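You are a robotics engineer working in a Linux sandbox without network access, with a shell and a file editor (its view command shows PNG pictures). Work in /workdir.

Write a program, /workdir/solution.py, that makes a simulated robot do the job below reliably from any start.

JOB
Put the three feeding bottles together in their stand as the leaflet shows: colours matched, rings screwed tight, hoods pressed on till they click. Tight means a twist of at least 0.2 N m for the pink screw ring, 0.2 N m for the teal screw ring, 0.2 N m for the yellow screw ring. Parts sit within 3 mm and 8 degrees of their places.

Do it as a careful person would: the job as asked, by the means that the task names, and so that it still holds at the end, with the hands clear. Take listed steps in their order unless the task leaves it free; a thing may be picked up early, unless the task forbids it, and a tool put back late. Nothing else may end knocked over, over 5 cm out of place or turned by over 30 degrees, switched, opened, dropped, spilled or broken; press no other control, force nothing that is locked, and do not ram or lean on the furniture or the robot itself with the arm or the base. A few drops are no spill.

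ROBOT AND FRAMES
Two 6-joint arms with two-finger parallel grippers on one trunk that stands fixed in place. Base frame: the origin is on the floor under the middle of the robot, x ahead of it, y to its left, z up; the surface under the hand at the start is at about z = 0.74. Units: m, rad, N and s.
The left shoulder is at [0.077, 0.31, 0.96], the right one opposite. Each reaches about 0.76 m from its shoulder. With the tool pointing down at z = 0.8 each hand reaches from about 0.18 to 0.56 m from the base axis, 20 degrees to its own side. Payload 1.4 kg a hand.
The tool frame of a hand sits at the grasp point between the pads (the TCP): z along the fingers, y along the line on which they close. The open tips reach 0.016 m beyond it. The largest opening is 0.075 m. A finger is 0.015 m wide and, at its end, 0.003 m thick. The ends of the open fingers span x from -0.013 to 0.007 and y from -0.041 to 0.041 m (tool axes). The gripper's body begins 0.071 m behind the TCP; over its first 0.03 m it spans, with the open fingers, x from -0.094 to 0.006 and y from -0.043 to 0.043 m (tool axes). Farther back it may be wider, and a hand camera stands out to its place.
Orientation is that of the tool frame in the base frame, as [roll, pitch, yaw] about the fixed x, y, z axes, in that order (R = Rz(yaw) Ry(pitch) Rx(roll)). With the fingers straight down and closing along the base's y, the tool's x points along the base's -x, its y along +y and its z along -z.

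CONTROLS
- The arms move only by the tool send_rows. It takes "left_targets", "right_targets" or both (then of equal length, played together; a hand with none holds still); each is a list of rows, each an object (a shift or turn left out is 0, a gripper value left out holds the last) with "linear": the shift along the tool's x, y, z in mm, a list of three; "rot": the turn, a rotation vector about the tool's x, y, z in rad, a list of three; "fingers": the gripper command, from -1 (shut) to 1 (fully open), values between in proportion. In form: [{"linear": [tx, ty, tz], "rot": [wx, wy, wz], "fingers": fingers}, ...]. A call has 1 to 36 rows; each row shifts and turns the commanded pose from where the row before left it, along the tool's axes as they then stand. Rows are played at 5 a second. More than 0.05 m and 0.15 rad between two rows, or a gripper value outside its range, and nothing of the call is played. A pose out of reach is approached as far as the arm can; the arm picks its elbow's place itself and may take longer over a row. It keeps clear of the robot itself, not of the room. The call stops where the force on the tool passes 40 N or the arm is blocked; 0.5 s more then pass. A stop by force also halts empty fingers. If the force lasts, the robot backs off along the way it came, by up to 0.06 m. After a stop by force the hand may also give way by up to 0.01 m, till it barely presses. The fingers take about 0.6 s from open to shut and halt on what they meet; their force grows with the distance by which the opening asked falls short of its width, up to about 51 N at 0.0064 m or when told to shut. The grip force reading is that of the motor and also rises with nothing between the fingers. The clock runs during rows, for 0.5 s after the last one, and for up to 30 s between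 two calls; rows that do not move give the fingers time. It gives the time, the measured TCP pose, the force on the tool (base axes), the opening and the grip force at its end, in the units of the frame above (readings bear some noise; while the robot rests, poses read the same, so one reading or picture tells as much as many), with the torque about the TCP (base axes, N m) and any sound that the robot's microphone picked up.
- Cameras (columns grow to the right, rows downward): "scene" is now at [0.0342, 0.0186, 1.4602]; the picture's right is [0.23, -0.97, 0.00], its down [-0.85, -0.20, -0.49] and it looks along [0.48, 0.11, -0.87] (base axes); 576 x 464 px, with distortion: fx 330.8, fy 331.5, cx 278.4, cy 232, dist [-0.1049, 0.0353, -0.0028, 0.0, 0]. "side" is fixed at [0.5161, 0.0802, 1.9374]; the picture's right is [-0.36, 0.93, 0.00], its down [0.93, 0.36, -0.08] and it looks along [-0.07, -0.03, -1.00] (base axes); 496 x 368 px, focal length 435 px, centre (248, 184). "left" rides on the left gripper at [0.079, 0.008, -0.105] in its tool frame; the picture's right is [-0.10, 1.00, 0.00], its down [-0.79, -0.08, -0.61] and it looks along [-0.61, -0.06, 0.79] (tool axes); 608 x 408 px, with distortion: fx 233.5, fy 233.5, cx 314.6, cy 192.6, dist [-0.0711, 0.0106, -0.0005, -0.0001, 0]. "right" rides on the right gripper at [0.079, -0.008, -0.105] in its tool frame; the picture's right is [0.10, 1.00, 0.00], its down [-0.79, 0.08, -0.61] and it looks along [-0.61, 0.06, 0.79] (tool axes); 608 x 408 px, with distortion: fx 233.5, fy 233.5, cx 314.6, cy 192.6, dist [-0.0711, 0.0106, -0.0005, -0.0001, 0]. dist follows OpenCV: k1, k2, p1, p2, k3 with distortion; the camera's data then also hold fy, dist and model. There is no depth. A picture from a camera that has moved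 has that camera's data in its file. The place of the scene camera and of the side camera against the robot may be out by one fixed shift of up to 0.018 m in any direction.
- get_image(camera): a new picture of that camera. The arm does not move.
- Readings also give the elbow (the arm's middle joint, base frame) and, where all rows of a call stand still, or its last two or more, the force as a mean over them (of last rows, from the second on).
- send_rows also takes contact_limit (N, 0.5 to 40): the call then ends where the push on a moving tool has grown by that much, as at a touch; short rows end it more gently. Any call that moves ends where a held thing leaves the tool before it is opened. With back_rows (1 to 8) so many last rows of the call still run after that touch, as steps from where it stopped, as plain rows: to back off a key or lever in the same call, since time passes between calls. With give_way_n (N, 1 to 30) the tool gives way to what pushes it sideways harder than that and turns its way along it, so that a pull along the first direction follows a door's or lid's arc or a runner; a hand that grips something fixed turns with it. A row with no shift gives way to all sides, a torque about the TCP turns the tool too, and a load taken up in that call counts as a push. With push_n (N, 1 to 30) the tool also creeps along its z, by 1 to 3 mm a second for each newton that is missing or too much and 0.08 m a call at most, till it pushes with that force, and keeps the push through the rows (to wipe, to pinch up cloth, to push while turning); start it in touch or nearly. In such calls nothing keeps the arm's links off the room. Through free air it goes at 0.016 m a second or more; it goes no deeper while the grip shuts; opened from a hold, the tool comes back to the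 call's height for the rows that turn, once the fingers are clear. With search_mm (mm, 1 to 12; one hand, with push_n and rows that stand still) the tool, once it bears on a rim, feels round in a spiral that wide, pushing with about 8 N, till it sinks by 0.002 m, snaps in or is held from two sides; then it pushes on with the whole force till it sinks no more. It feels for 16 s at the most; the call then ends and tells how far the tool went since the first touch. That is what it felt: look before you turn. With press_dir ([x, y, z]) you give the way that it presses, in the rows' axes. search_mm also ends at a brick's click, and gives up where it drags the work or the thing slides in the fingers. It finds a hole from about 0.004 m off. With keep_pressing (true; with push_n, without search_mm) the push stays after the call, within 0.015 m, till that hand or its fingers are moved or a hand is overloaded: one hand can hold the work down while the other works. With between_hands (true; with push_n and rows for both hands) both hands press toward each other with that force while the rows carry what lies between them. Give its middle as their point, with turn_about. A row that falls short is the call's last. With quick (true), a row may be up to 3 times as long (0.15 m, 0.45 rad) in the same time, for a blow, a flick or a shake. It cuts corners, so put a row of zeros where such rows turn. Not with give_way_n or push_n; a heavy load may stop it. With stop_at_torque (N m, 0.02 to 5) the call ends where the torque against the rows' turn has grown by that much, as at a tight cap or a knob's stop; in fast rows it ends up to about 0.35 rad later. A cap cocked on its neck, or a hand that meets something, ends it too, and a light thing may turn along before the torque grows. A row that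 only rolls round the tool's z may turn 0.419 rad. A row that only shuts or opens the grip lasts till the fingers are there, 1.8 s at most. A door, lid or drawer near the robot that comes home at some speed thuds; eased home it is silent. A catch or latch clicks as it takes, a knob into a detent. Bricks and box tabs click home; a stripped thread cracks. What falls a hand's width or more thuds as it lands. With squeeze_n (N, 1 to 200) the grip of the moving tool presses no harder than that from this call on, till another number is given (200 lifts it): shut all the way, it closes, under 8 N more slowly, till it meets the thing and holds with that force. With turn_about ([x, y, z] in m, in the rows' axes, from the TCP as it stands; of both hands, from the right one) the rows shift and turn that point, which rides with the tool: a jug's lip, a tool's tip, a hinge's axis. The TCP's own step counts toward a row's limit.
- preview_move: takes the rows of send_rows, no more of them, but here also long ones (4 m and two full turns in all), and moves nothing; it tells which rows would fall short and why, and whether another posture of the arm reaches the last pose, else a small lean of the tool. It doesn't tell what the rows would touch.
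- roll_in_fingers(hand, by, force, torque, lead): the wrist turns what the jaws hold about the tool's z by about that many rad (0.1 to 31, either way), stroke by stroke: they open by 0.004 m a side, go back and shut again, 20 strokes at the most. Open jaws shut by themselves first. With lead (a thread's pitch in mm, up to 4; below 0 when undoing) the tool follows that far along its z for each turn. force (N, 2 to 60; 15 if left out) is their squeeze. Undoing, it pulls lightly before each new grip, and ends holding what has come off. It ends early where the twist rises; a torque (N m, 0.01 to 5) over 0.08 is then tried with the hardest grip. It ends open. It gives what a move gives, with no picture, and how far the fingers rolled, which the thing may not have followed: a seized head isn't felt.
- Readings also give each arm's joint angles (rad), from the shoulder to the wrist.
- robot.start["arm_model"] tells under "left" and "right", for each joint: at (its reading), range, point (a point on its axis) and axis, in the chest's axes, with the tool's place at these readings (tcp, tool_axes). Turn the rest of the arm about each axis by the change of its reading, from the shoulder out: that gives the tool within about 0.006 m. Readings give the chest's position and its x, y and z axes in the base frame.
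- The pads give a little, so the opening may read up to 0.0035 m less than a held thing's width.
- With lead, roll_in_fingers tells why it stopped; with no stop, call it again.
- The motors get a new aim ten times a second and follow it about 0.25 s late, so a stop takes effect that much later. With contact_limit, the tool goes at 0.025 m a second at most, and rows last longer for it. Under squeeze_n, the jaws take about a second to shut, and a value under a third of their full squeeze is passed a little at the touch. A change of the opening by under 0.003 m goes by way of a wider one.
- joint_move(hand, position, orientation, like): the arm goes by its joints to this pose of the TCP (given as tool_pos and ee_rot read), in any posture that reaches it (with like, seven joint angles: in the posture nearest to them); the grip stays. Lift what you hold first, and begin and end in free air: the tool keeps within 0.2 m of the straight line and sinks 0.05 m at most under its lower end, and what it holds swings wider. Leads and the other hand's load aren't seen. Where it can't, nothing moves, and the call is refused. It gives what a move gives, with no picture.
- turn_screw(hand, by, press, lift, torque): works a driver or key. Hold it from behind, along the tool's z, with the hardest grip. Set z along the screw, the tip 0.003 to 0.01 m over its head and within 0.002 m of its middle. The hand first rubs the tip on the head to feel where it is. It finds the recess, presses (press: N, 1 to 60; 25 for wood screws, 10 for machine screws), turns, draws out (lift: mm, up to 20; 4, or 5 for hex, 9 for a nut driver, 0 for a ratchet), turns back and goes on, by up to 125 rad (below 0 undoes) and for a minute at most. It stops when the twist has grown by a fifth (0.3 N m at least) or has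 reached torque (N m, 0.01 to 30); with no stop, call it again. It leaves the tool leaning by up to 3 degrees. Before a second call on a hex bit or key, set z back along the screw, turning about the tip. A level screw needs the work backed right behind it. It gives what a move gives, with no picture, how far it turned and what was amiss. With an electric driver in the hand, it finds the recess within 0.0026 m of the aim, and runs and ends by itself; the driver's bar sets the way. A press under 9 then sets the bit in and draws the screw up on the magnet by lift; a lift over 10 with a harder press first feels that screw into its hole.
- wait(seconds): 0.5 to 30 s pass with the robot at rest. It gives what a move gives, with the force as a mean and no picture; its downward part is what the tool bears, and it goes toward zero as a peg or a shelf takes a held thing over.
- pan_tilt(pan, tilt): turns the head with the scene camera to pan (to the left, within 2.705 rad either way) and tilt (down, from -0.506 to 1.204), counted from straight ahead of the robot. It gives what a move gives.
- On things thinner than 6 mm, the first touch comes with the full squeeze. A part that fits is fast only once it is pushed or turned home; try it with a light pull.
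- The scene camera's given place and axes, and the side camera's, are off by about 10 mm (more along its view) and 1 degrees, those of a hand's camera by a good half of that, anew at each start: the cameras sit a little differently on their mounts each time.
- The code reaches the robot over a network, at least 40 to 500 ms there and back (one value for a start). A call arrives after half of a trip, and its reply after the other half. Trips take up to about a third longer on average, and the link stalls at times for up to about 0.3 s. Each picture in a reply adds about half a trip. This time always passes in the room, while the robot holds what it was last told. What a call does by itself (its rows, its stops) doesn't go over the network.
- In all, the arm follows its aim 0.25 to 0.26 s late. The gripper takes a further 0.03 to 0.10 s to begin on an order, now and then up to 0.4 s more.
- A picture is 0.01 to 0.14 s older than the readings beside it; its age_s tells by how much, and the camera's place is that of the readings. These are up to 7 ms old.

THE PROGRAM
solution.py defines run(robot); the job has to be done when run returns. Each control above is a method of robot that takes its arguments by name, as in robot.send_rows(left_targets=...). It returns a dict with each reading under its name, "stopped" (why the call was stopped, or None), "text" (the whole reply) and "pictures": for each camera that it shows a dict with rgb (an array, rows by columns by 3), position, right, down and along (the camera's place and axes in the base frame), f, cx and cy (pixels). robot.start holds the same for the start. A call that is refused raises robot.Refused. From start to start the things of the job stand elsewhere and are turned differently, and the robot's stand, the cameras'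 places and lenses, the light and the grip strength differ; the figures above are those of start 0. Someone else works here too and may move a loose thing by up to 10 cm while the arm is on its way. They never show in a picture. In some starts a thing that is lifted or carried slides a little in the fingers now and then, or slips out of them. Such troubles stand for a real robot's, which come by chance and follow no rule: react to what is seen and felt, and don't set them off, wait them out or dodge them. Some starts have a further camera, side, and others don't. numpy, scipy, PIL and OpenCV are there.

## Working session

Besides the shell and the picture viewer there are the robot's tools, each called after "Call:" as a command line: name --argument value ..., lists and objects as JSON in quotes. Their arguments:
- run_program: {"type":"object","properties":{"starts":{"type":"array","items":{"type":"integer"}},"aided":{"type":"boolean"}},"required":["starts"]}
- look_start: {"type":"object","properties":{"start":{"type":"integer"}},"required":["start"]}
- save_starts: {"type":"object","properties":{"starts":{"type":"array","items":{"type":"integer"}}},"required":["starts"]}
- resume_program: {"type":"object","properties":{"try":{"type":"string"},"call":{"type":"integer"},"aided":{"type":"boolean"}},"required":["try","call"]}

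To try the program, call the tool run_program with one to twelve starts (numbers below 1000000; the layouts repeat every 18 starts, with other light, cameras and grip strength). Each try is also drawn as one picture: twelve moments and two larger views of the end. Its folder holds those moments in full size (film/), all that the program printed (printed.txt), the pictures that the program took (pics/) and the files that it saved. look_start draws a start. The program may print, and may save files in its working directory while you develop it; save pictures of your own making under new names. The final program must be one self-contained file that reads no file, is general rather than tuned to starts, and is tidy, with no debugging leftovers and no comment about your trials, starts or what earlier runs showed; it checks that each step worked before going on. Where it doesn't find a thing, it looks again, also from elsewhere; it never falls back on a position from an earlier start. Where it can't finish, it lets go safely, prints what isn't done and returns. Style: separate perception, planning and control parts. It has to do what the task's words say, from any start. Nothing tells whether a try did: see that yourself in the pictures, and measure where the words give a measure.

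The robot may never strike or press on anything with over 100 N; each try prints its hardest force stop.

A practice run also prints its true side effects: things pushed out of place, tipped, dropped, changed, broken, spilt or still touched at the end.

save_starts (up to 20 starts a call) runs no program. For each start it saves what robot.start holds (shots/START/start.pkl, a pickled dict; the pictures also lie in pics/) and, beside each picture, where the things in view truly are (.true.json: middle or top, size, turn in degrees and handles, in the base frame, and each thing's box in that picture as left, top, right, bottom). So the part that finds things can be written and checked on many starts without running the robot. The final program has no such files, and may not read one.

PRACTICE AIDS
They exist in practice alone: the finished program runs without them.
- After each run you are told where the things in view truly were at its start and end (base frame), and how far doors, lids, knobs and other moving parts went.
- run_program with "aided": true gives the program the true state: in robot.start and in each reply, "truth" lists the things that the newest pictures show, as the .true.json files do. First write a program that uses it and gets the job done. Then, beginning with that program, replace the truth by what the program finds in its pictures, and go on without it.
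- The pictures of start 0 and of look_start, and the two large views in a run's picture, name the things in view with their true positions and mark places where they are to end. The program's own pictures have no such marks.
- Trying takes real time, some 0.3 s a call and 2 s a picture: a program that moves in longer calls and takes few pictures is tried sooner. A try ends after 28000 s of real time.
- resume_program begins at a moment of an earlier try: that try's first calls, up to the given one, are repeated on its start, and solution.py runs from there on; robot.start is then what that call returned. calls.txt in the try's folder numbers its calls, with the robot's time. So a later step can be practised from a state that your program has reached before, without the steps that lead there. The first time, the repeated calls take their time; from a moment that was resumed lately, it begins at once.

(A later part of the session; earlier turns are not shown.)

```bash
cd /workdir && cat src/b_see.py
```

```text
# ======================================================================================
# Perception: pictures
# ======================================================================================

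BORDER = 30


@lru_cache(None)
def undistortion(width, height, fx, fy, cx, cy, distortion):
    lens = np.array([[fx, 0, cx], [0, fy, cy], [0, 0, 1]])
    ideal = np.array([[fx, 0, cx + BORDER], [0, fx, cy + BORDER], [0, 0, 1]])
    u, v = cv2.initUndistortRectifyMap(lens, np.array(distortion, float), None, ideal,
                                       (width + 2 * BORDER, height + 2 * BORDER), cv2.CV_32FC1)
    return u, v, (u >= 0) & (u <= width - 1) & (v >= 0) & (v <= height - 1)


def sample(image, pixels, order=cv2.INTER_LINEAR):
    return cv2.remap(image, pixels.astype(np.float32), None, order)


def pick_pixels(image, pixels):
    index = np.clip(np.round(pixels).astype(int), 0, np.array(image.shape[1::-1]) - 1)
    return image[index[..., 1], index[..., 0]]


def grow(mask, pixels):
    return cv2.dilate(mask.view(np.uint8), np.ones((2 * pixels + 1,) * 2, np.uint8)).view(bool)


def unblurred(strength, low, high):
    """Membership by the strength of a colour, without the fringe that bleeds out of a strong patch."""
    peak = cv2.dilate(strength, np.ones((7, 7), np.uint8))
    return ramp(strength, low, high) * ramp(strength / np.maximum(peak, low), 0.3, 0.55)


class Picture:
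    """An undistorted picture with a map from 0 to 1 for each colour class."""

    def __init__(self, data, camera):
        self.camera = camera
        self.focal = data["f"]
        self.centre = np.array([data["cx"], data["cy"]]) + BORDER
        rgb = np.asarray(data["rgb"], np.uint8)
        u, v, self.valid = undistortion(rgb.shape[1], rgb.shape[0], data["f"], data.get("fy", data["f"]),
                                        data["cx"], data["cy"], tuple(data.get("dist", [0] * 5)))
        self.rgb = cv2.remap(rgb, u, v, cv2.INTER_CUBIC, borderMode=cv2.BORDER_REPLICATE)
        self.size = np.array(self.valid.shape[::-1])
        smooth = cv2.GaussianBlur(self.rgb.astype(np.float32), (0, 0), 0.7)
        self.lab = cv2.cvtColor(smooth / 255, cv2.COLOR_RGB2Lab) * np.float32([0.7, 1, 1])
        self.classes = self._classify(*cv2.split(cv2.log(smooth + 6)))

    def _classify(self, red, green, blue):
        """Colours are judged against the wood of the table, which takes out cast and exposure."""
        a, b = red - green, green - blue
        spots = np.stack(np.meshgrid(np.arange(0.3, 0.9, 0.015), np.arange(-0.4, 0.7, 0.015), [TABLE]), -1)
        pixels = self.project(spots.reshape(-1, 3))
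        found = np.stack([pick_pixels(channel, pixels) for channel in (a, b, green)], 1)
        wood = (pick_pixels(self.valid, pixels) & (abs(found[:, 0] - 0.19) < 0.13) & (found[:, 2] > 4.5)
                & (abs(found[:, 0] + found[:, 1] - 0.52) < 0.22))
        if wood.sum() > 150:
            self.camera.wood = np.median(found[wood], 0).tolist()
        wood_a, wood_b, wood_light = self.camera.wood
        a, b, light = a - wood_a + 0.165, b - wood_b + 0.28, green - wood_light
        off_wood = b - 1.7 * a
        tone = a + b + 0.45 * light
        plain = ramp(abs(off_wood), 0.2, 0.1)
        cool = ramp(0.35 * a - b, -0.05, 0.01)
        return {
            "pink": unblurred(-off_wood, 0.1, 0.25),
            "teal": unblurred(off_wood, 0.1, 0.22) * ramp(a, 0.03, -0.05) * (1 - cool),
            "yellow": unblurred(off_wood - 0.3 * np.maximum(a - 0.2, 0), 0.04, 0.14) * ramp(a, -0.01, 0.04),
            "blue": ramp(a + 0.3 * b, 0.02, -0.07) * cool,
            "white": plain * ramp(tone, 0.0, 0.08) * ramp(tone, 0.33, 0.23) * ramp(light, -0.65, -0.35),
            "grey": plain * ramp(tone, 0.16, 0.02),
            "dark": ramp(green - float(np.median(green[:260:8, ::8])), -0.17, -0.43),
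            "wood": plain * ramp(tone, 0.31, 0.38) * ramp(a + b, 0.75, 0.65) * ramp(light, -0.6, -0.45),
        }

    def project(self, points):
        return self.to_pixels(carry(inv(self.camera.pose), points))

    def to_pixels(self, seen):
        return self.centre + self.focal * seen[..., :2] / np.maximum(seen[..., 2:], 0.005)

    def on_level(self, pixel, height):
        """Where the ray through a pixel comes down to a height; None if it does not."""
        eye = self.camera.pose
        ray = eye[:3, :3] @ np.r_[(pixel - self.centre) / self.focal, 1]
        return eye[:3, 3] + ray * (height - eye[2, 3]) / ray[2] if ray[2] < -0.15 * norm(ray) else None


Patch = namedtuple("Patch", "depth colour sharp pixels points")


def sketch(picture, shape, colour, seen_pose):
    """The convex patches that a shape covers in a picture, for a pose given from the camera."""
    seen = carry(seen_pose, shape.points)
    pixels, depths = picture.to_pixels(seen).astype(np.float32), norm(seen)
    means = np.add.reduceat(seen, shape.starts[:-1]) / np.diff(shape.starts)[:, None]
    patches = []
    for piece, start, end, depth in zip(shape.pieces, shape.starts, shape.starts[1:], norm(means)):
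        ahead = start + np.flatnonzero(seen[start:end, 2] > 0.015)
        if len(ahead) > 2:
            hull = ahead[cv2.convexHull(pixels[ahead], returnPoints=False)[:, 0]]
            patches.append(Patch(float(depths.max() if piece.flat else depth), piece.colour or colour, piece.sharp,
                                 pixels[hull], shape.points[hull]))
    return patches


class Window:
    """A rectangle of a picture in which patches are painted from far to near."""

    def __init__(self, picture, patches, margin):
        pixels = np.concatenate([patch.pixels for patch in patches])
        self.low = np.clip(pixels.min(0).astype(int), 0, picture.size - 1) - margin
        self.high = np.clip(pixels.max(0).astype(int), 0, picture.size - 1) + margin + 2

    def cut(self, image):
        out = np.zeros((self.high - self.low)[::-1], image.dtype)
        (left, top), (right, bottom) = np.maximum(self.low, 0), np.minimum(self.high, image.shape[::-1])
        out[top - self.low[1]:bottom - self.low[1], left - self.low[0]:right - self.low[0]] = image[top:bottom, left:right]
        return out

    def depth(self, patches):
        out = np.full((self.high - self.low)[::-1], np.inf, np.float32)
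        for patch in sorted(patches, key=lambda patch: -patch.depth):
            cv2.fillConvexPoly(out, ((patch.pixels - self.low) * 16).astype(np.int32), patch.depth, shift=4)
        return out

    def mask(self, patches):
        return np.isfinite(self.depth(patches))


# ======================================================================================
# Perception: one Kalman filter over a tree of uncertain poses
# ======================================================================================

class Filter:
    def __init__(self):
        self.nodes = []
        self.covariance = np.zeros((0, 0))

    def add(self, node, size):
        self.nodes.append(node)
        self.covariance = np.pad(self.covariance, (0, size))
        return slice(len(self.covariance) - size, len(self.covariance))

    def update(self, jacobian, information, pull):
        """Take in a measurement of jacobian @ error, given in information form."""
        cross = self.covariance @ jacobian.T
        gain = cross @ inv(np.eye(len(pull)) + information @ jacobian @ cross)
        covariance = self.covariance - gain @ information @ cross.T
        self.covariance = (covariance + covariance.T) / 2
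        correction = gain @ pull
        for node in self.nodes:
            node.nudge(correction[node.slot])


class Node:
    """A pose relative to a parent; its error is a small move in its own axes."""

    def __init__(self, belief, size=6):
        self.belief = belief
        self.slot = belief.add(self, size)
        self.parent = None
        self.local = np.eye(4)

    @property
    def pose(self):
        return self.local if self.parent is None else self.parent.pose @ self.local

    @property
    def position(self):
        return self.pose[:3, 3]

    def place(self, parent, local, mm, degrees):
        """Start afresh at a pose, with spreads along and about the parent's axes."""
        self.parent, self.local = parent, local
        self.belief.covariance[self.slot] = self.belief.covariance[:, self.slot] = 0
        self.loosen(self.spread(mm, degrees))

    def spread(self, mm, degrees):
        axes = np.kron(np.eye(2), self.local[:3, :3])
        return axes.T @ np.diag(np.r_[np.ones(3) * mm * MM, np.ones(3) * degrees * DEG] ** 2) @ axes

    def loosen(self, covariance):
        self.belief.covariance[self.slot, self.slot] += covariance

    def nudge(self, delta):
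        self.local = self.local @ small_move(delta)

    def own_motion(self):
        return adjoint(self.pose)

    def motion(self):
        """How the errors of the whole filter move this pose in the base frame."""
        out = np.zeros((6, len(self.belief.covariance))) if self.parent is None else self.parent.motion()
        out[:, self.slot] = self.own_motion()
        return out


class Camera(Node):
    def __init__(self, belief):
        super().__init__(belief)
        self.wood = (0.165, 0.28, 5.1)


class Tool(Node):
    """Where a hand truly is: the joint readings plus offsets, sag and an error that drifts with posture."""

    OFFSET_SPREAD = np.array([12, 12, 15, 30, 35, 25]) * 1e-3
    DRIFT_SPREAD = np.array([1.5, 1.5, 2, 3, 3, 3]) * 1e-3
    SAG = np.array([0, 0.8, 0, 8.5, 13, 0]) * 1e-3
    BACKLASH = np.array([2.8, 0.9, 0.3, 0.3, 1.1, 0.8]) * 1e-3

    def __init__(self, belief, hand):
        super().__init__(belief, 12)
        self.parent = Node(belief)
        self.parent.place(None, shift(ARM_BASE[hand]) @ spin(Y, -DEG), 4, (0.4, 0.5, 0))
        self.loosen(np.diag(np.r_[self.OFFSET_SPREAD, self.DRIFT_SPREAD] ** 2))
        self.offset, self.drift, self.reading, self.bend, self.side = np.zeros((5, 6))

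    @property
    def joints(self):
        return self.reading + self.bend + self.offset + self.drift

    def follow(self, reading):
        """Take a new joint reading; the drifting error fades with the way gone."""
        step = reading - self.reading
        kept = np.exp(-norm(step) / 1.5)
        drift = slice(self.slot.start + 6, self.slot.stop)
        self.belief.covariance[drift] *= kept
        self.belief.covariance[:, drift] *= kept
        self.belief.covariance[drift, drift] += (1 - kept**2) * np.diag(self.DRIFT_SPREAD**2)
        self.side = np.clip(self.side + step / 0.004, -1, 1)
        self.reading, self.drift = reading, self.drift * kept
        self.bend = self.SAG * gravity_torques(reading) - self.BACKLASH * self.side
        self.nudge(np.zeros(12))

    def reading_for(self, joints, side=0):
        plain = joints - self.offset - self.drift
        return plain - self.SAG * gravity_torques(plain) + self.BACKLASH * side

    def solve(self, tools):
        return solve_joints(inv(self.parent.pose) @ tools)

    def frames(self, joints):
        return self.parent.pose @ link_frames(joints)

    def nudge(self, delta):
        self.offset, self.drift = self.offset + delta[:6], self.drift + delta[6:]
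        self.local = link_frames(self.joints)[-1]

    def own_motion(self):
        origins, axes = joint_lines(self.frames(self.joints))
        return np.tile(np.c_[np.cross(origins, axes), axes].T, 2)


class Thing(Node):
    def __init__(self, belief, kind, colour):
        super().__init__(belief)
        self.kind, self.colour, self.shape = kind, colour, SHAPES.get(kind)
        self.known = False
        self.misses = 0

    def __str__(self):
        return f"{self.colour} {self.kind}"

    def place(self, parent, local, mm, degrees):
        super().place(parent, local, mm, degrees)
        self.known, self.misses = True, 0

    def rides_on(self, other):
        return self.parent is other or isinstance(self.parent, Thing) and self.parent.rides_on(other)


# ======================================================================================
# Perception: fitting one thing to one picture
# ======================================================================================

def best_shift(picture, own, others, reach, spread=np.inf):
    """Slide patches over the colour classes: the best shift, the pixels explained, and their share."""
    window = Window(picture, own, reach + 3)
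    own_depth, other_depth = window.depth(own), window.depth(others)
    inside = np.isfinite(own_depth)
    open_view = window.cut(picture.valid) & (other_depth > np.median([patch.depth for patch in own]))
    core = (slice(reach, -reach),) * 2
    score = 0
    for colour in sorted({patch.colour for patch in own}):
        taken = grow(window.mask([patch for patch in others if patch.colour == colour]), 1)
        evidence = (2 * window.cut(picture.classes[colour]) - 1) * (open_view & ~taken)
        template = inside & (window.depth([patch for patch in own if patch.colour == colour]) == own_depth)
        score = score + cv2.matchTemplate(evidence, template[core].astype(np.float32), cv2.TM_CCORR)
        if colour == own[0].colour:
            band = grow(inside, 3) & ~grow(inside, 1)
            score -= cv2.matchTemplate(np.maximum(evidence, 0), band[core].astype(np.float32), cv2.TM_CCORR)
    area = max(inside[core].sum(), 1)
    steps = np.arange(-reach, reach + 1)
    row, column = np.unravel_index(np.argmax(score - 0.01 * area * (steps**2 + steps[:, None] ** 2) / spread**2),
                                   score.shape)
    return np.array([steps[column], steps[row]], float), score[row, column], score[row, column] / area


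class Fit:
    """The small move of a thing that lays its outline on the colour edges of a picture."""

    EDGE_NOISE = 1.2
    MODEL_ERROR = np.r_[[0.25 * MM] * 3, [0.1 * DEG] * 3]
    ROUGHNESS = {"tube tray": 6, "post tray": 6, "leaflet": 20}

    def __init__(self, picture, thing, others, prior):
        self.picture, self.thing, self.others = picture, thing, others
        self.prior = prior + 1e-12 * np.eye(6)
        self.start = inv(picture.camera.pose) @ thing.pose
        self.delta, self.pull, self.information = np.zeros(6), np.zeros(6), np.zeros((6, 6))
        self.support = self.surprise = self.fill = 0.0
        self.in_view = self._share_in_view()
        if self.in_view > (0.3 if thing.kind in STEPS else 0.1):
            self._refine(self._slide())

    @property
    def good(self):
        return self.support > 0.55 and self.fill > 0.45 and self.surprise < 25

    def _sketch(self):
        return sketch(self.picture, self.thing.shape, self.thing.colour, self.start @ small_move(self.delta))

    def _share_in_view(self):
        points = self.thing.shape.points
        seen = carry(self.start, points[:: 1 + len(points) // 150])
        pixels = self.picture.to_pixels(seen)
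        shown = pick_pixels(self.picture.valid, pixels) & (seen[:, 2] > 0.02)
        shown &= ((pixels > 0) & (pixels < self.picture.size)).all(1)
< truncated lines 334-429 >
...nate(offsets)[found] + rows @ state
            for scale in (2 * widest, widest, widest / 2, 0.6):
                weights = 1 / (1 + ((targets - rows @ state) / scale) ** 2) / self.EDGE_NOISE**2
                system, pull = rows.T @ (rows * weights[:, None]), rows.T @ (weights * targets)
                state = np.linalg.solve(system + stiffness, pull)
            moved = abs(rows[:, :6] @ (state[:6] - self.delta)).max()
            self.delta, covariance = state[:6], covariance / 5
            self.support = (abs(targets - rows @ state) < 1.0).sum() / len(found)
            if moved < 0.7:
                break
        share = system[:6, 6] / (system[6, 6] + stiffness[6, 6])
        information, pull = system[:6, :6] - np.outer(share, system[6, :6]), pull[:6] - share * pull[6]
        misjudged_range = 0.015 * np.r_[inv(self.start)[:3, 3], 0, 0, 0] * (self.thing.kind not in ("stand", "gripper"))
        model_error = np.diag(self.MODEL_ERROR * self.ROUGHNESS.get(self.thing.kind, 1)) ** 2
        soften = inv(np.eye(6) + information @ (model_error + np.outer(misjudged_range, misjudged_range)))
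        self.information, self.pull = soften @ information, soften @ pull
        likely = np.linalg.solve(self.information + stiffness[:6, :6], self.pull)
        self.surprise = likely @ stiffness[:6, :6] @ likely


# ======================================================================================
# Perception: the world
# ======================================================================================

def stated_pose(data):
    """The pose of a camera as its picture states it."""
    pose = shift(data["position"])
    pose[:3, :3] = Rotation.from_matrix(np.c_[data["right"], data["down"], data["along"]]).as_matrix()
    return pose


def read_tool(readings, hand):
    """The pose of a tool as its motors read it, from the arm's base."""
    pose = shift(np.array(readings[hand + "_tool_pos"]) - ARM_BASE[hand])
    pose[:3, :3] = Rotation.from_euler("xyz", readings[hand + "_ee_rot"]).as_matrix()
    return pose


Guess = namedtuple("Guess", "gain kind pose rest")


class World:
    """All that is believed about the table, the things on it and the robot's true poses."""

    def __init__(self):
        self.belief = Filter()
        self.tools = {hand: Tool(self.belief, hand) for hand in HANDS}
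        self.grippers = {hand: Thing(self.belief, "gripper", "dark") for hand in HANDS}
        for hand in HANDS:
            self.grippers[hand].place(self.tools[hand], np.eye(4), 0, 0)
        self.cameras = {}
        self.table = None
        self.leaflet = Thing(self.belief, "leaflet", "white")
        self.stand = Thing(self.belief, "stand", "white")
        self.trays = [Thing(self.belief, kind, "grey") for kind in ("tube tray", "post tray")]
        self.parts = [Thing(self.belief, kind, {"straw": "blue", "teat": "white"}.get(kind, colour))
                      for kind in STEPS for colour in COLOURS]
        self.things = [self.leaflet, self.stand] + self.trays + self.parts

    def follow(self, readings):
        for hand in HANDS:
            joints = solve_joints(read_tool(readings, hand))
            if np.isfinite(joints).all():
                self.tools[hand].follow(joints)
            self.grippers[hand].shape = gripper_shape(round(readings[hand + "_finger_gap"] / MM * 2) / 2)

    def develop(self, name, data):
        """Make a picture of what a camera gave; its first one tells how the camera is mounted."""
        if name not in self.cameras:
            self.cameras[name] = Camera(self.belief)
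            if name in HANDS:
                tool = self.tools[name]
                read = shift(ARM_BASE[name]) @ link_frames(tool.reading)[-1]
                self.cameras[name].place(tool, inv(read) @ stated_pose(data), 5, 0.7)
            else:
                self.cameras[name].place(None, stated_pose(data), 14, 1.2)
        return Picture(data, self.cameras[name])

    def backdrop(self, picture, leave_out, near=None):
        """Patches of the known things; with near, only of those in about the same line of sight."""
        to_camera, patches = inv(picture.camera.pose), []
        for other in self.things + list(self.grippers.values()):
            if other.known and other not in leave_out:
                seen = to_camera @ other.pose
                if near is not None:
                    a, b = seen[:3, 3], (to_camera @ near.pose)[:3, 3]
                    if norm(a / norm(a) - b / norm(b)) > other.shape.radius / norm(a) + near.shape.radius / norm(b) + 0.1:
                        continue
                patches += sketch(picture, other.shape, other.colour, seen)
        return patches

    def measure(self, picture, thing, slack=0.0):
        """Fit a thing, with more doubt about its pose if slack is given, and take in the fit if it is good."""
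        jacobian = adjoint(inv(thing.pose)) @ (thing.motion() - picture.camera.motion())
        prior = jacobian @ self.belief.covariance @ jacobian.T + slack
        fit = Fit(picture, thing, self.backdrop(picture, [thing], thing), prior)
        if fit.good:
            thing.loosen(slack)
            self.belief.update(jacobian, fit.information, fit.pull)
            thing.misses = 0
        return fit

    def track(self, picture):
        """Measure the known things, the largest in the picture first; gives those that were seen."""
        eye = picture.camera.position
        known = sorted((thing for thing in self.things if thing.known),
                       key=lambda thing: (thing is self.leaflet, norm(thing.position - eye) / thing.shape.radius))
        fits = {thing: self.measure(picture, thing) for thing in known}
        for thing in known:
            if not fits[thing].good and fits[thing].in_view > 0.3:
                fits[thing] = self.measure(picture, thing)
            if not fits[thing].good and fits[thing].in_view > 0.6:
                thing.misses += 1
        return {thing for thing in known if fits[thing].good}

    def find_table(self, picture):
        """The table top as a rectangle: its pose and its half sizes."""
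        cell = 5 * MM
        spots = np.stack(np.meshgrid(np.arange(0.1, 1.3, cell), np.arange(-0.9, 1.2, cell), [TABLE]), -1)[:, :, 0]
        pixels = picture.project(spots)
        wood = ndimage.binary_opening(sample(picture.classes["wood"] * picture.valid, pixels) > 0.5, np.ones((3, 3)))
        labels, _ = ndimage.label(wood)
        in_reach = (abs(spots[..., 0] - 0.6) < 0.2) & (abs(spots[..., 1] - 0.1) < 0.5)
        wood &= (np.bincount(labels[in_reach], minlength=labels.max() + 1) > 100)[labels]
        if wood.any():
            points = spots[wood][:, :2].astype(np.float32)
            centre, sides, degrees = cv2.minAreaRect(points)
            quarter_turns = round(degrees / 90)
            self.table = (shift((*centre, TABLE)) @ spin(Z, (degrees - 90 * quarter_turns) * DEG),
                          np.roll(sides, quarter_turns) / 2)

    def inside_table(self, points):
        """How far points lie inside the edges of the table."""
        pose, half = self.table
        return (half - abs(carry(inv(pose), points)[..., :2])).min(-1)

    def ground(self, point):
        """The height of the surface on which a part at this point would rest."""
        for thing in [self.stand] + self.trays:
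            top = thing.shape.pieces[0].points.max(0)
            if thing.known and (abs(carry(inv(thing.pose), point)[0, :2]) < top[:2]).all():
                return TABLE + top[2]
        return TABLE

    def plausible(self, kind, point):
        if self.inside_table(point)[0] < -0.015 or min(norm((point - base)[:2]) for base in ARM_BASE.values()) > 0.9:
            return False
        behind = carry(inv(self.leaflet.pose), point)[0]
        return kind == "leaflet" or not (self.leaflet.known and behind[0] > -0.005 and abs(behind[1]) < 0.21 + 0.3 * behind[0])

    def seeds(self, picture, colour, size, others):
        """Pixels in the middle of blobs of a colour that no known thing explains."""
        pose, half = self.table
        top = Shape([slab(*(2 * half / MM + 30), [0], 1)])
        free = np.zeros(picture.valid.shape, np.float32)
        for patch in sketch(picture, top, colour, inv(picture.camera.pose) @ pose):
            cv2.fillConvexPoly(free, patch.pixels.astype(np.int32), 1)
        free *= picture.classes[colour] * picture.valid
        for patch in others:
            if patch.colour == colour:
                cv2.fillConvexPoly(free, np.round(patch.pixels).astype(np.int32), 0)
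                cv2.polylines(free, [np.round(patch.pixels).astype(np.int32)], True, 0, 4)
        radius = size * picture.focal / (picture.camera.position[2] - TABLE + 0.1)
        step = max(1, int(radius / 3))
        dense = ndimage.gaussian_filter(cv2.blur(free, (step, step))[::step, ::step], radius / step / 2)
        peaks = np.argwhere((dense == ndimage.maximum_filter(dense, int(2 * radius / step) | 1)) & (dense > 0.12))
        peaks = peaks[np.argsort(-dense[tuple(peaks.T)])][:, ::-1] * step
        return list(peaks.astype(float))

    def guesses(self, picture, thing, seed, others, fallen):
        """The best pose near a seed pixel for each way in which the thing may rest."""
        to_camera, shape = inv(picture.camera.pose), thing.shape
        family = [(thing, np.eye(4))] + [(part, inv(thing.pose) @ part.pose) for part in self.parts if part.rides_on(thing)]
        middle = shape.points.mean(0) if thing is self.leaflet else np.zeros(3)
        rests = RESTS.get(thing.kind, [UPRIGHT])
        for rest in rests if fallen else rests[:2 if thing.kind == "collar" else 1]:
            leaning = spin(X, rest[0] * DEG)
            lift = -carry(leaning, shape.points)[:, 2].min()

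            def attempt(yaw, pixel, reach):
                point = picture.on_level(pixel, TABLE + lift + middle[2])
                if point is None or self.inside_table(point)[0] < -0.06:
                    return 0, 0, yaw, pixel, None
                if thing.kind in STEPS:
                    point = picture.on_level(pixel, self.ground(point) + lift)
                pose = shift(point) @ spin(Z, yaw) @ leaning @ shift(-middle)
                own = [patch for member, offset in family
                       for patch in sketch(picture, member.shape, member.colour, to_camera @ pose @ offset)]
                if not own:
                    return 0, 0, yaw, pixel, None
                pixels = reach * shape.radius * picture.focal / norm(point - picture.camera.position)
                moved, gain, share = best_shift(picture, own, others, int(np.clip(pixels, 2, 60)))
                return gain, share, yaw, pixel + moved, pose

            if thing is self.leaflet:
                yaws = np.arange(-30, 31, 10)
            elif rest[0] % 180 or thing is self.stand:
                yaws = np.arange(0, 360, 18)
            else:
                yaws = np.arange(0, 180 if thing.kind == "collar" or thing in self.trays else 1, 15)
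            best = max((attempt(yaw * DEG, seed, 0.8) for yaw in yaws), key=lambda tried: tried[0])
            for turn in (6, 3, 0):
                if best[1] > 0.05:
                    turns = {-turn, 0, turn} if len(yaws) > 1 else {0}
                    best = max((attempt(best[2] + t * DEG, best[3], 0.15) for t in turns), key=lambda tried: tried[0])
            if best[1] > 0.12 and self.plausible(thing.kind, best[4][:3, 3]):
                yield Guess(best[0], thing.kind, best[4], rest)

    def search(self, picture, wanted, fallen=False):
        """Look all over a picture for things; with fallen, also for parts that have toppled. Gives those found."""
        found = set()
        for colour in dict.fromkeys(thing.colour for thing in wanted):
            group = [thing for thing in wanted if thing.colour == colour]
            absent = [thing for thing in self.things if any(thing is other or thing.rides_on(other) for other in group)]
            others = self.backdrop(picture, absent)
            kinds = {thing.kind: thing for thing in group}
            size = min(thing.shape.radius for thing in group) * 0.7
            guesses = []
            for seed in self.seeds(picture, colour, size, others)[:25]:
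                span = 5 * size * picture.focal / (picture.camera.position[2] - TABLE)
                near = [patch for patch in others
                        if (patch.pixels.min(0) < seed + span).all() and (patch.pixels.max(0) > seed - span).all()]
                for thing in kinds.values():
                    guesses += self.guesses(picture, thing, seed, near, fallen)
            for guess in sorted(guesses, key=lambda guess: -guess.gain):
                free = [thing for thing in group if thing.kind == guess.kind and thing not in found]
                if free:
                    thing = min(free, key=lambda thing: norm(thing.position - guess.pose[:3, 3]))
                    if self.adopt(picture, thing, guess, [other for other in absent if other not in found]):
                        found.add(thing)
        return found

    def adopt(self, picture, thing, guess, absent):
        """Move a thing to a guessed pose if that still explains fresh pixels and its outline fits."""
        own = sketch(picture, thing.shape, thing.colour, inv(picture.camera.pose) @ guess.pose)
        if best_shift(picture, own, self.backdrop(picture, absent), 1)[2] < 0.12:
            return False
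        before = dict(vars(thing)), self.belief.covariance.copy()
        _, tilt_spread, height_spread = guess.rest
        thing.place(None, guess.pose, (20, 20, height_spread), (tilt_spread, tilt_spread, 8))
        if self.measure(picture, thing).good:
            if thing in self.trays:
                self.orient_tray(picture, thing)
            return True
        vars(thing).update(before[0])
        self.belief.covariance = before[1]
        return False

    @staticmethod
    def orient_tray(picture, tray):
        """A tray's outline is the same when turned round; the edges of its fixtures tell which way it stands."""
        edges = np.minimum(np.hypot(*np.gradient(picture.lab[..., 0])), 2) * picture.classes["grey"]

        def sharpness(pose):
            patches = sketch(picture, tray.shape, tray.colour, inv(picture.camera.pose) @ pose)
            return sum(pick_pixels(edges, patch.pixels).mean() for patch in patches if not patch.sharp)

        tray.place(None, max(tray.pose @ spin(Z, [0, np.pi]), key=sharpness), (15, 15, 0.3), (0.1, 0.1, 2))

    def discover(self, picture, fallen=False):
        """Search a picture for whatever is not known or was not where it was believed, large things first."""
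        found = set()
        for group in ([self.leaflet], self.trays, [self.stand], self.parts):
            wanted = [thing for thing in group if thing.parent is None and (thing.misses or not thing.known)]
            found |= self.search(picture, wanted, fallen)
        return found
```

```bash
cd /workdir && sed -n 330,432p src/b_see.py
```

```text
        seen = carry(self.start, points[:: 1 + len(points) // 150])
        pixels = self.picture.to_pixels(seen)
        shown = pick_pixels(self.picture.valid, pixels) & (seen[:, 2] > 0.02)
        shown &= ((pixels > 0) & (pixels < self.picture.size)).all(1)
        own = self._sketch() if shown.any() else []
        if not own:
            return 0.0
        window = Window(self.picture, own, 2)
        return np.mean(shown & (pick_pixels(window.depth(self.others), pixels - window.low) > norm(seen)))

    def _pixel_jacobian(self, points, directions):
        """How a small move of the thing carries its points along directions in the picture."""
        pose = self.start @ small_move(self.delta)
        seen = carry(pose, points)
        push = np.c_[directions, -(directions * seen[:, :2]).sum(1) / seen[:, 2]] * self.picture.focal / seen[:, 2:]
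        return np.c_[push @ self.start[:3, :3], np.cross(points, push @ pose[:3, :3])]

    def _slide(self):
        """Take out the bulk of the error by a shift in the picture; gives the covariance that is left."""
        own = self._sketch()
        points, pixels = (np.concatenate(part) for part in zip(*[(patch.points, patch.pixels) for patch in own]))
        shown = ((pixels > 0) & (pixels < self.picture.size)).all(1)
        if not shown.any():
            return self.prior
        jacobian = self._pixel_jacobian(np.tile(points[shown].mean(0), (2, 1)), np.eye(2))
        scatter = jacobian @ self.prior @ jacobian.T
        spread = np.sqrt(scatter.diagonal().max())
        if spread < 1.5:
            return self.prior
        moved = best_shift(self.picture, own, self.others, int(min(3 * spread, 50)), spread)[0]
        gain = self.prior @ jacobian.T @ inv(scatter + 2 * np.eye(2))
        self.delta = gain @ moved
        return self.prior - gain @ jacobian @ self.prior

    def _outline(self):
        """Points of the visible outline for each colour: on the thing, in the picture, and outward normals."""
        own = self._sketch()
        if not own:
            return
        window = Window(self.picture, own, 4)
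        pose = self.start @ small_move(self.delta)
        farthest = max(patch.depth for patch in own)
        cover = window.depth(self.others + [patch._replace(depth=0) for patch in own
                                            if not patch.sharp and patch.depth < farthest])
        cover = cv2.erode(np.where(window.cut(self.picture.valid), cover, 0), np.ones((5, 5), np.uint8))
        for colour in sorted({patch.colour for patch in own if patch.sharp}):
            patches = [patch for patch in own if patch.sharp and patch.colour == colour]
            depth = window.depth(patches)
            clear = np.isfinite(depth) & (depth <= cover)
            if colour == self.thing.colour and clear.any():
                self.fill = window.cut(self.picture.classes[colour])[clear].mean()
            first = np.concatenate([patch.points for patch in patches])
            second = np.concatenate([part for patch in patches for part in (patch.points[1:], patch.points[:1])])
            ends = np.r_[0, np.cumsum(norm(second - first))]
            spacing = max(2.5 * norm(pose[:3, 3]) / self.picture.focal, self.thing.shape.radius / 60)
            along = np.interp(np.arange(0, ends[-1] - 1e-9, spacing), ends, np.arange(len(ends)))
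            edge = along.astype(int)
            points = first[edge] + (along - edge)[:, None] * (second - first)[edge]
            seen = carry(pose, points)
            pixels = self.picture.to_pixels(seen)
            tangents = (self.picture.to_pixels(carry(pose, second)) - self.picture.to_pixels(carry(pose, first)))[edge]
            normals = tangents[:, ::-1] * (1, -1) / (norm(tangents)[:, None] + 1e-9)
            keep = np.isinf(pick_pixels(depth, pixels + 1.8 * normals - window.low))
            keep &= pick_pixels(cover, pixels - window.low) > norm(seen)
            if keep.any():
                yield colour, points[keep], pixels[keep], normals[keep]

    def _edges(self, colour, pixels, normals, spreads):
        """Offsets along the normals to the edges at which a colour class ends; NaN where there is none."""
        reach = np.ceil(min(2.5 * spreads.max(), 14)) + 3
        steps = np.arange(-reach, reach + 0.1, 0.5)
        lines = pixels[:, None] + steps[:, None] * normals[:, None]
        slope = norm(np.gradient(sample(self.picture.lab, lines, cv2.INTER_CUBIC), axis=1))
        member = sample(self.picture.classes[colour], lines)
        ending = ndimage.maximum_filter1d(member, 5)[:, :-6] - ndimage.minimum_filter1d(member, 7)[:, 6:]
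        before, here, after, steps = slope[:, 2:-4], slope[:, 3:-3], slope[:, 4:-2], steps[3:-3]
        score = np.sqrt(here) * ending * ((here >= before) & (here > after) & (ending > 0.3))
        score *= np.exp(-0.25 * (steps / spreads[:, None]) ** 2)
        best = np.arange(len(pixels)), score.argmax(1)
        fine = 0.25 * (before - after)[best] / np.minimum((before - 2 * here + after)[best], -1e-6)
        return np.where(score[best] > 0.05, steps[best[1]] + fine, np.nan)

    def _refine(self, covariance):
        """Robust Gauss-Newton steps; a seventh unknown takes up blur that swells the whole outline."""
        stiffness = np.pad(inv(self.prior), (0, 1))
        stiffness[6, 6] = 1 / 0.3**2
        for _ in range(6):
            rows, offsets, widest = [], [], 0.0
            for colour, points, pixels, normals in self._outline():
                jacobian = self._pixel_jacobian(points, normals)
                spreads = np.sqrt(((jacobian @ covariance) * jacobian).sum(1) + 1)
                rows.append(np.c_[jacobian, np.ones(len(points))])
                offsets.append(self._edges(colour, pixels, normals, spreads))
                widest = max(widest, np.median(spreads))
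            found = np.isfinite(np.concatenate(offsets + [[]]))
            if found.sum() < 10:
                self.support = 0.0
                return
            rows, state = np.concatenate(rows)[found], np.r_[self.delta, 0]
            targets = np.concatenate(offsets)[found] + rows @ state
            for scale in (2 * widest, widest, widest / 2, 0.6):
                weights = 1 / (1 + ((targets - rows @ state) / scale) ** 2) / self.EDGE_NOISE**2
                system, pull = rows.T @ (rows * weights[:, None]), rows.T @ (weights * targets)
```

```bash
cd /workdir && cat ex.py; echo ------; cat build.py dv.py ed.py t10.py all10.sh tr.py
```

```text
import sys; sys.path.insert(0,'/workdir')
from probe import *
from cal import *
TH=pickle.load(open('/workdir/th.pkl','rb'))
LOG=None
def log(*a):
    global LOG
    if LOG is None: LOG=open('log.txt','w')
    print(*a,file=LOG,flush=True)
np.set_printoptions(suppress=True,linewidth=200)
class X(P):
    def __init__(s,robot,start):
        super().__init__(robot); s.th={h:TH[start,h] for h in BASE}
        s.up={h:np.array([4,14,2,9,8,3])/1000 for h in BASE}; s.dn={h:-np.array([4,9,15,5,8,12])/1000 for h in BASE}
    def call(s,name,**k):
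        o=super().call(name,**k)
        if name!='get_image':
            ex={a:b for a,b in o.items() if a not in s.r.start and 'allow' not in a and 'mean' not in a and 'so far' not in a}
            if ex: log('   !',ex)
            for h in BASE:
                if any(h in a and 'commanded pose is now' in str(b) for a,b in o.items()): s.cmd[h]=s.pose(h)
        return o
    def q(s,h): return ik(h,*s.pose(h),m=-1)
    def tp(s,h): return true_tool(h,s.q(h),s.th[h])
    def rep(s,h):
        o=s.last; p,R=s.tp(h)
        log(len(s.log)-1,h[0],'t%.0f'%o['clock'],np.round(p*1000,1),'e',np.round((s.q(h)-ik(h,*s.cmd[h],m=-1))*1000).astype(int),'F',o[h+'_force'],'T',o[h+'_wrist_torque'],'gap',o[h+'_finger_gap'],o[h+'_grip_force'])
    def inv(s,h,p,R):
        p=np.array(p,float);a,A=p,R
        for _ in range(5):
            q=ik(h,a,A,-1); b,B=true_tool(h,q,s.th[h]); a=a+p-b; A=R@B.T@A
        assert (q>LO).all() and (q<HI).all(),q
        return q
    def jgo(s,h,q,f=None,**k):
        q0=ik(h,*s.cmd[h],m=-1); n=max(1,int(np.ceil(np.abs(q-q0).max()/0.08))); rows=[]
        for i in range(1,n+1): rows+=s.rows(h,*fk(h,q0+(q-q0)*i/n),step=0.048,astep=0.145,f=f)
        for i in range(0,len(rows),36): o=s.call('send_rows',**{h+'_targets':rows[i:i+36]},**k)
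        return o
    def mv(s,h,p,R,n=0,f=None,**k):
        q=s.inv(h,p,R);E=[]
        for it in range(n+1):
            q0=s.q(h);d=q-q0
            c=q+np.where(d>.0012,s.up[h],np.where(d<-.0012,s.dn[h],(s.up[h]+s.dn[h])/2))
            o=s.jgo(h,c,f,**k); q1=s.q(h)
            if o['stopped']: break
            if it and not k:
                s.up[h]=np.where(d>.0012,s.up[h]+.5*(q-q1),s.up[h]);s.dn[h]=np.where(d<-.0012,s.dn[h]+.5*(q-q1),s.dn[h])
            e=s.tp(h)[0]-p;E.append(np.round(e*1000,1).tolist())
            if np.abs(e).max()<.0007: break
        s.rep(h)
        if n: log('     ',E)
        return o
    def down(s,h,p,R,dz,step=.005,**k):
        n=int(round(dz/step))
        for i in range(1,n+1):
            o=s.mv(h,np.array(p)-[0,0,dz*i/n],R,**k)
            if o['stopped']: break
    def tr(s,key,cam=None):
        o=s.pic(cam) if cam else s.last
        for t in o['truth']:
            if key in t['name'] and 'hood' not in t['name'] or key==t['name']:
                if key in('teat','straw') and t['centre'][1]<-.05: continue
                log('   T',t['name'],t['centre'],t['yaw'],t['tilt'])
def az(h,p): return np.degrees(np.arctan2(p[1]-BASE[h][1],p[0]-BASE[h][0]))
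Z=np.array([0,0,1.])
import glob
class Y(X):
    def __init__(s,robot,start,res=None):
        s.cmds=[None]
        super().__init__(robot,start); s.base=0
        if res:
            d=glob.glob('/workdir/runs/%s*'%res[0])[0]; s.base=res[1]
            try: b,C=pickle.load(open(d+'/cmds.pkl','rb')); s.cmd=dict(C[res[1]-b])
            except FileNotFoundError:
                L=pickle.load(open(d+'/log.pkl','rb'));s.last=L[0][2];s.cmd={h:s.pose(h) for h in BASE};s.last=robot.start
                for n,k,o in L[1:res[1]+1]:
                    for h in BASE:
                        for r in k.get(h+'_targets',[]):
                            p,R=s.cmd[h];s.cmd[h]=(p+R@np.array(r.get('linear',[0,0,0]))/1000,R@rv(r.get('rot',[0,0,0])))
    def call(s,name,**k):
        o=super().call(name,**k); s.cmds.append(dict(s.cmd)); return o
    def save(s):
        super().save(); pickle.dump((s.base,s.cmds),open('cmds.pkl','wb'))
    def rep(s,h):
        o=s.last; p,R=s.tp(h)
        log(len(s.log)-1+s.base,h[0],'t%.0f'%o['clock'],np.round(p*1000,1),'e',np.round((s.q(h)-ik(h,*s.cmd[h],m=-1))*1000).astype(int),'F',o[h+'_force'],'T',o[h+'_wrist_torque'],'gap',o[h+'_finger_gap'],o[h+'_grip_force'])
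    def seq(s,h,qs,still=0,**k):
        rows=[]
        for q in qs: rows+=s.rows(h,*fk(h,q),step=.048,astep=.145)
        rows+=[dict(linear=[0,0,0])]*still
        for i in range(0,len(rows),36): o=s.call('send_rows',**{h+'_targets':rows[i:i+36]},**k)
        return o
    def path(s,h,poses,**k):
        q0=s.q(h);qs=[]
        for p,R in poses:
            q=s.inv(h,p,R);d=np.clip((q-q0)/.0007,-1,1);q0=q
            qs.append(q+(s.up[h]+s.dn[h])/2+d*(s.up[h]-s.dn[h])/2)
        o=s.seq(h,qs,**k);s.rep(h);return o
    def tru(s,name,near=None):
        T=[t for t in s.last['truth'] if name in t['name']]
        if near is not None: T=sorted(T,key=lambda t:np.linalg.norm(np.array(t['centre'])-near))[:1]
        for t in T: log('   T',t['name'],t['centre'],t['yaw'],t['tilt'],{k:v for k,v in t.items() if k not in('name','centre','size','yaw','tilt','foot_top_z')} or '')
        return T
    def trim(s,h,p,a=np.zeros(3),n=4,tol=.0004):
        f=np.array([4.5,14,11,7.5,7.5,6])/1000;E=[]
        if not hasattr(s,'bias'): s.bias={g:np.array([0,-2,-5,3,-1,3])/1000 for g in BASE}
        for it in range(n+1):
            q=s.q(h);t,R=s.tp(h);x=t+R@a;e=(p-x)[:2];E.append(np.round(e*1000,1).tolist())
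            if np.linalg.norm(e)<tol or it==n: break
            o,ax,_=frames(h,q);J=np.cross(ax,x-o).T[:2];d=np.zeros(6);d[3:5]=np.linalg.solve(J[:,3:5],e)
            d[np.abs(d)<.001]=0
            s.seq(h,[q+d+s.bias[h]+np.sign(d)*f]);E.append(('j',np.round(d[3:5]*1000).astype(int).tolist(),np.round((s.q(h)-q)*1000).astype(int).tolist()))
        log('   trim',*E)
    def st(s):
        T={t['name']:t for t in s.last['truth']}
        log('      ',*['%s %s y%d t%d |'%(k.split()[-1],np.round(np.array(T[k]['centre'])*1000).astype(int),T[k]['yaw'],T[k]['tilt']) for k in('teal screw ring','teal feeding bottle','teal handle collar','white bottle stand') if k in T])
    KP=np.array([80,80,80,10,10,10.]);CO=np.array([1,1,1,8.5,8.5,8.5])/1000
    def load(s,h,q,x,F,M):
        o,ax,_=frames(h,q);return np.cross(ax,x-o)@F+ax@M
    def press(s,h,items,x,**k):
        q0=s.q(h);qs=[]
        for i,(p,R,N,M) in enumerate(items):
            q=s.inv(h,p,R);d=np.clip((q-q0)/.002,-1,1)*(i>0);q0=q;tau=s.load(h,q,x,-N*Z if np.ndim(N)==0 else N,-M*Z if np.ndim(M)==0 else M)
            qs.append(q+d*np.array([4.5,14,11,7.5,7.5,6])/1000+tau*(1/s.KP+s.CO))
        o=s.seq(h,qs,**k);s.rep(h);q=s.q(h)
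        log('       want',np.round(tau,2),'got',np.round(-s.load(h,q,s.pose(h)[0],o.get(h+'_mean force',o[h+'_force']),o[h+'_wrist_torque']),2),'rot',np.round(Rot.from_matrix(s.tp(h)[1]@R.T).as_rotvec(degrees=True),1));return o
    def sync(s,h):
        p,R=s.pose(h);s.cmd[h]=(p,R);s.call('joint_move',hand=h,position=p.tolist(),orientation=s.last[h+'_ee_rot']);s.rep(h)
------
import glob,sys
src=''.join(open(f).read() for f in sorted(glob.glob('/workdir/src/[a-y]_*.py')))
open('/workdir/sol.py','w').write(src)
if len(sys.argv)>1:
    open('/workdir/solution.py','w').write(src+(open('/workdir/src/z_debug.py').read() if sys.argv[1]=='dev' else ''))
import pickle,glob,cv2,numpy as np
from tr import truth
np.set_printoptions(precision=4,suppress=True,linewidth=170)
def replies(run):
    d=glob.glob(f'/workdir/runs/{run}')[0];L=pickle.load(open(d+'/log.pkl','rb'));last=L[0][2];out=[]
    F=sorted(f for f in glob.glob(d+'/pics/*.png') if '/000_' not in f);k=0
    for n,a,o in L[1:]:
        if 'left_tool_pos' in o: last=o
        for c,p in o['pictures'].items():
            if 'rgb' not in p: assert c in F[k];p['rgb']=cv2.imread(F[k])[...,::-1].copy();k+=1
            out.append((c,p,last,o.get('truth')))
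    return out
def grid(ims,cols,out='/workdir/v/a.png',sc=1):
    ims=[cv2.resize(i,None,fx=sc,fy=sc,interpolation=cv2.INTER_AREA if sc<1 else cv2.INTER_CUBIC) for i in ims]
    H=max(i.shape[0] for i in ims);W=max(i.shape[1] for i in ims)
    g=np.zeros(((len(ims)+cols-1)//cols*H,cols*W,3),np.uint8)
    for k,i in enumerate(ims): g[k//cols*H:k//cols*H+i.shape[0],k%cols*W:k%cols*W+i.shape[1]]=i
    cv2.imwrite(out,g[...,::-1])
def overlay(S,W,pic,seen=None,sc=2,grip=True):
    im=cv2.resize(pic.rgb,None,fx=sc,fy=sc,interpolation=cv2.INTER_CUBIC);tc=np.linalg.inv(pic.camera.pose)
    for t in W.things+(list(W.grippers.values()) if grip else []):
        if not t.known: continue
        P=S.sketch(pic,t.shape,t.colour,tc@t.pose)
        for c in {p.colour for p in P}:
            m=np.zeros(im.shape[:2],np.uint8)
            for p in P:
                if p.colour==c: cv2.fillConvexPoly(m,(((p.pixels+.5)*sc-.5)*16).astype(np.int32),1,shift=4)
            im[(m-cv2.erode(m,cv2.getStructuringElement(cv2.MORPH_CROSS,(3,3))))>0]=(0,0,255) if seen is None or t in seen else (255,0,0)
    return im
def classes(pic):
    C=dict(pink=(255,0,150),teal=(0,220,120),yellow=(255,230,0),blue=(0,60,255),white=(255,255,255),grey=(90,90,90),wood=(70,30,0))
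    return np.clip(sum(pic.classes[k][...,None]*np.float32(v) for k,v in C.items())-pic.classes['dark'][...,None]*np.float32([60,60,0]),0,255).astype(np.uint8)
def sub(f,*pairs):
    f='/workdir/src/'+f if '/' not in f else f
    s=open(f).read()
    for a,b in zip(pairs[::2],pairs[1::2]):
        assert s.count(a)==1,(s.count(a),a)
        s=s.replace(a,b)
    open(f,'w').write(s)
def between(f,a,b,new):
    f='/workdir/src/'+f
    s=open(f).read();assert s.count(a)==1,(s.count(a),a);i=s.index(a);j=s.index(b,i+1) if b else len(s)
    open(f,'w').write(s[:i]+new+s[j:])
import build,sol as S,time,sys
from dv import *
def err(W,s):
    E=[]
    for t in truth(s):
        k=t['name'].split()[-1];c=t['name'].split()[0];P=[p for p in W.things if p.kind==k and p.known and(c not in S.COLOURS or p.colour==c)]
        if not P: continue
        p=min(P,key=lambda p:np.linalg.norm(p.position-t['centre']));E.append((p,p.position+[0,0,.014*(k=='stand')]-t['centre'],t))
    A=np.array([[[1,0,-p.position[1]],[0,1,p.position[0]]] for p,e,t in E]);b=np.array([e[:2] for p,e,t in E]);ok=np.linalg.norm(b-np.median(b,0),axis=1)<.015
    x=np.linalg.lstsq(A[ok].reshape(-1,3),b[ok].ravel(),rcond=None)[0]
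    return x,[(p,np.r_[e[:2]-a@x,e[2]]*1000,t) for (p,e,t),a in zip(E,A)]
def survey(s,verbose=False,show=()):
    R=replies(f'03?_start{s+18}');W=S.World();ims=[];out=[]
    for i in[0,1,9,10,18,2,3,4,5,6,7,11,12,13,14,15,16]:
        c,p,l,t=R[i];W.follow(l);pic=W.develop(c,p)
        if i==0: W.find_table(pic)
        if i in(1,9,10,18):
            f=W.measure(pic,W.grippers[c])
            if not f.good: print('  fingers',i,f.in_view,f.support,f.fill,f.surprise)
            continue
        seen=W.track(pic);f=W.discover(pic)
        if verbose: print(i,len(seen),'found',[str(x) for x in f] if i else len(f),'miss',[str(x) for x in W.things if x.misses])
        if i in show: ims.append(overlay(S,W,pic,seen|f))
        out.append((c,pic,pic.camera.pose.copy(),seen,l))
    return W,ims,out
if __name__=='__main__':
  for s in map(int,sys.argv[1:]):
    t0=time.time();W,ims,_=survey(s);x,E=err(W,s)
    print(s,'%.0fs'%(time.time()-t0),(x*1000).round(),'rms',np.median(np.abs([e for p,e,t in E]),0).round(1),'MISSING',[str(t) for t in W.things if not t.known],[(str(p),e.round().tolist()) for p,e,t in E if np.abs(e).max()>3])
export OPENBLAS_NUM_THREADS=1; python3 build.py; (python3 t10.py 0 1 2 3 4 5 6 7 8 > v/1.txt 2>&1 & sleep 1; python3 t10.py 9 10 11 12 13 14 15 16 17 >v/2.txt 2>&1; wait); cat v/1.txt v/2.txt | cut -c1-260
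import json,glob,pickle
def truth(i):
    out={}
    for f in glob.glob(f'shots/{i}/pics/*.true.json'):
        for t in json.load(open(f))['things']:
            out[(t['name'],tuple(t['centre']))]=t
    return sorted(out.values(),key=lambda t:t['name'].split()[::-1])
if __name__=='__main__':
  for i in range(18):
    T=truth(i)
    d=pickle.load(open(f'shots/{i}/start.pkl','rb'))
    print('==',i,len(T),d['left_tool_pos'],d['right_tool_pos'],d['chest position'],list(d['pictures']))
    if i<4:
      for t in T: print('  ',t['name'],t['centre'],t['size'],t['yaw'],t['tilt'],{k:v for k,v in t.items() if k not in('name','centre','size','yaw','tilt','box','foot_top_z')})
```

```bash
cd /workdir && cat probe.py; cat t17.py; time bash all10.sh
```

```text
import numpy as np, time, pickle
from scipy.spatial.transform import Rotation as Rot
DOWN=np.diag([-1.,1,-1])
def Rz(a): return Rot.from_euler('z',a).as_matrix()
def Ry(a): return Rot.from_euler('y',a).as_matrix()
def tool(yaw=0,tilt=0,roll=0):
    return Rz(np.radians(yaw))@Ry(-np.radians(tilt))@DOWN@Rz(np.radians(roll))
class P:
    def __init__(s,robot):
        s.r=robot; s.last=robot.start; s.log=[('start',{},robot.start)]
        s.cmd={h:s.pose(h) for h in('left','right')}
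    def pose(s,h):
        return np.array(s.last[h+'_tool_pos']),Rot.from_euler('xyz',s.last[h+'_ee_rot']).as_matrix()
    def call(s,name,**k):
        t=time.time(); o=getattr(s.r,name)(**k)
        if 'left_tool_pos' in o: s.last=o
        s.log.append((name,k,o)); s.dt=time.time()-t
        return o
    def rows(s,h,p,R,step=0.03,astep=0.12,still=0,f=None):
        p0,R0=s.cmd[h]; p=np.array(p,float)
        w=Rot.from_matrix(R0.T@R).as_rotvec()
        n=max(1,int(np.ceil(max(np.linalg.norm(p-p0)/step,np.linalg.norm(w)/astep))))
        rows=[]
        for i in range(n):
            Ri=R0@Rot.from_rotvec(w*i/n).as_matrix()
            rows.append(dict(linear=(Ri.T@(p-p0)/n*1000).tolist(),rot=(w/n).tolist()))
        if f is not None: rows[0]['fingers']=f
        rows+=[dict(linear=[0,0,0])]*still
        s.cmd[h]=(p,R)
        return rows
    def go(s,h,p,R=None,step=0.03,astep=0.12,still=0,f=None,**k):
        if R is None: R=s.cmd[h][1]
        rows=s.rows(h,p,R,step,astep,still,f)
        for i in range(0,len(rows),36):
            o=s.call('send_rows',**{h+'_targets':rows[i:i+36]},**k)
            if o['stopped']: break
        s.rep(h); return o
    def grip(s,h,f,**k):
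        o=s.call('send_rows',**{h+'_targets':[dict(fingers=f),{'linear':[0,0,0]}]},**k); s.rep(h); return o
    def rep(s,h):
        o=s.last; p,R=s.pose(h); pc,Rc=s.cmd[h]
        print(len(s.log)-1,h[0],'t%.1f'%o['clock'],'rt%.1f'%s.dt,p,'err',np.round((p-pc)*1000,1),np.round(np.degrees(Rot.from_matrix(R@Rc.T).as_rotvec()),1),'F',o[h+'_force'],'T',o[h+'_wrist_torque'],'gap',o[h+'_finger_gap'],o[h+'_grip_force'],o['stopped'] or '')
    def pic(s,c):
        o=s.call('get_image',camera=c); return o
    def save(s):
        pickle.dump(s.log,open('log.pkl','wb'))
from t10 import *
from sol import *
ims=[]
for s,k,c,p in((6,'straw','blue',[.625,-.378,.753]),(16,'bottle','yellow',[.379,.149,.8])):
    W,_,out=survey(s);th=[t for t in W.things if t.kind==k and t.colour==c and not t.known][0];row=[]
    for n,pic,pose,seen,l in out:
        W.follow(l);u=pic.project(np.array([p]))[0]
        if (u<30).any() or (u>pic.size-30).any() or len(row)>=5 or (n=='left')!=(p[1]>0) and n!='scene': continue
        oth=W.backdrop(pic,[th]);sd=W.seeds(pic,c,th.shape.radius*.7,oth);sd=min(sd+[u+99],key=lambda a:norm(a-u));G=list(W.guesses(pic,th,sd,oth,False))
        r=''
        for g in G:
            th.place(None,g.pose,(20,20,g.rest[2]),(g.rest[1],g.rest[1],8));f=Fit(pic,th,oth,th.spread((20,20,g.rest[2]),(g.rest[1],g.rest[1],8)));th.known=False;r=np.round([g.gain,f.in_view,f.support,f.fill,f.surprise],2)
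        print(s,n,(sd-u).round(),r)
        row.append(np.r_[tuple(cv2.resize(cv2.getRectSubPix(i,(100,75),tuple(u)),None,fx=2,fy=2) for i in(pic.rgb,classes(pic)))])
    ims+=row+[row[0]*0]*(5-len(row))
    c,p,l,t=replies(f'03?_start{dict(teat=20,straw=22,bottle=28)[k]}')[18];W=World();W.follow(l);pic=W.develop(c,p);ims.append(np.r_[pic.rgb[150:300,230:430],np.dstack([pic.classes['dark'][150:300,230:430]*255]*3).astype(np.uint8)])
grid(ims,6)
0 15s [ 3.  2. -2.] rms [0.4 1.8 0.4] MISSING [] [('teal collar', [-0.0, 4.0, -1.0])]
1 17s [-2.  3. -6.] rms [0.5 1.1 0.3] MISSING [] []
2 24s [6. 0. 9.] rms [0.4 0.7 0.4] MISSING [] []
3 14s [-4.  4. -8.] rms [0.3 0.7 0.4] MISSING [] []
  fingers 18 0.9705882352941176 0.45714285714285713 0.9625949 0.03209192051153985
4 22s [ 6. -3. -7.] rms [0.2 0.5 0.4] MISSING ['white leaflet'] []
5 12s [-5. 13. -6.] rms [0.2 0.3 0.4] MISSING [] []
6 18s [ 2.  2. -6.] rms [0.5 1.  0.4] MISSING ['blue straw'] [('blue straw', [161.0, 7.0, 2.0])]
7 16s [-2.  4. -2.] rms [0.5 0.7 0.3] MISSING [] []
8 16s [ 7.  1. -7.] rms [0.2 0.9 0.4] MISSING [] []
9 16s [5. 0. 3.] rms [0.5 1.  0.4] MISSING [] []
  fingers 18 0.9411764705882353 0.5 0.97191995 0.14337095286451043
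10 17s [4. 3. 0.] rms [0.5 1.6 0.4] MISSING [] [('teal collar', [-1.0, 3.0, -1.0])]
11 15s [  1.   9. -21.] rms [0.6 0.4 0.5] MISSING [] []
12 15s [ -1.  -0. -18.] rms [0.3 0.6 0.3] MISSING [] []
13 14s [ 1. 10. -3.] rms [0.4 0.6 0.3] MISSING [] []
14 14s [-5. -5. -1.] rms [0.4 0.6 0.3] MISSING [] []
15 20s [ 2. -3.  0.] rms [0.2 0.5 0.4] MISSING [] []
16 15s [ 3.  6. 13.] rms [0.7 0.9 0.4] MISSING ['yellow bottle'] []
17 15s [-0.  5.  2.] rms [0.3 0.9 0.4] MISSING [] []
real	2m35.197s
user	4m52.315s
sys	0m1.190s
```

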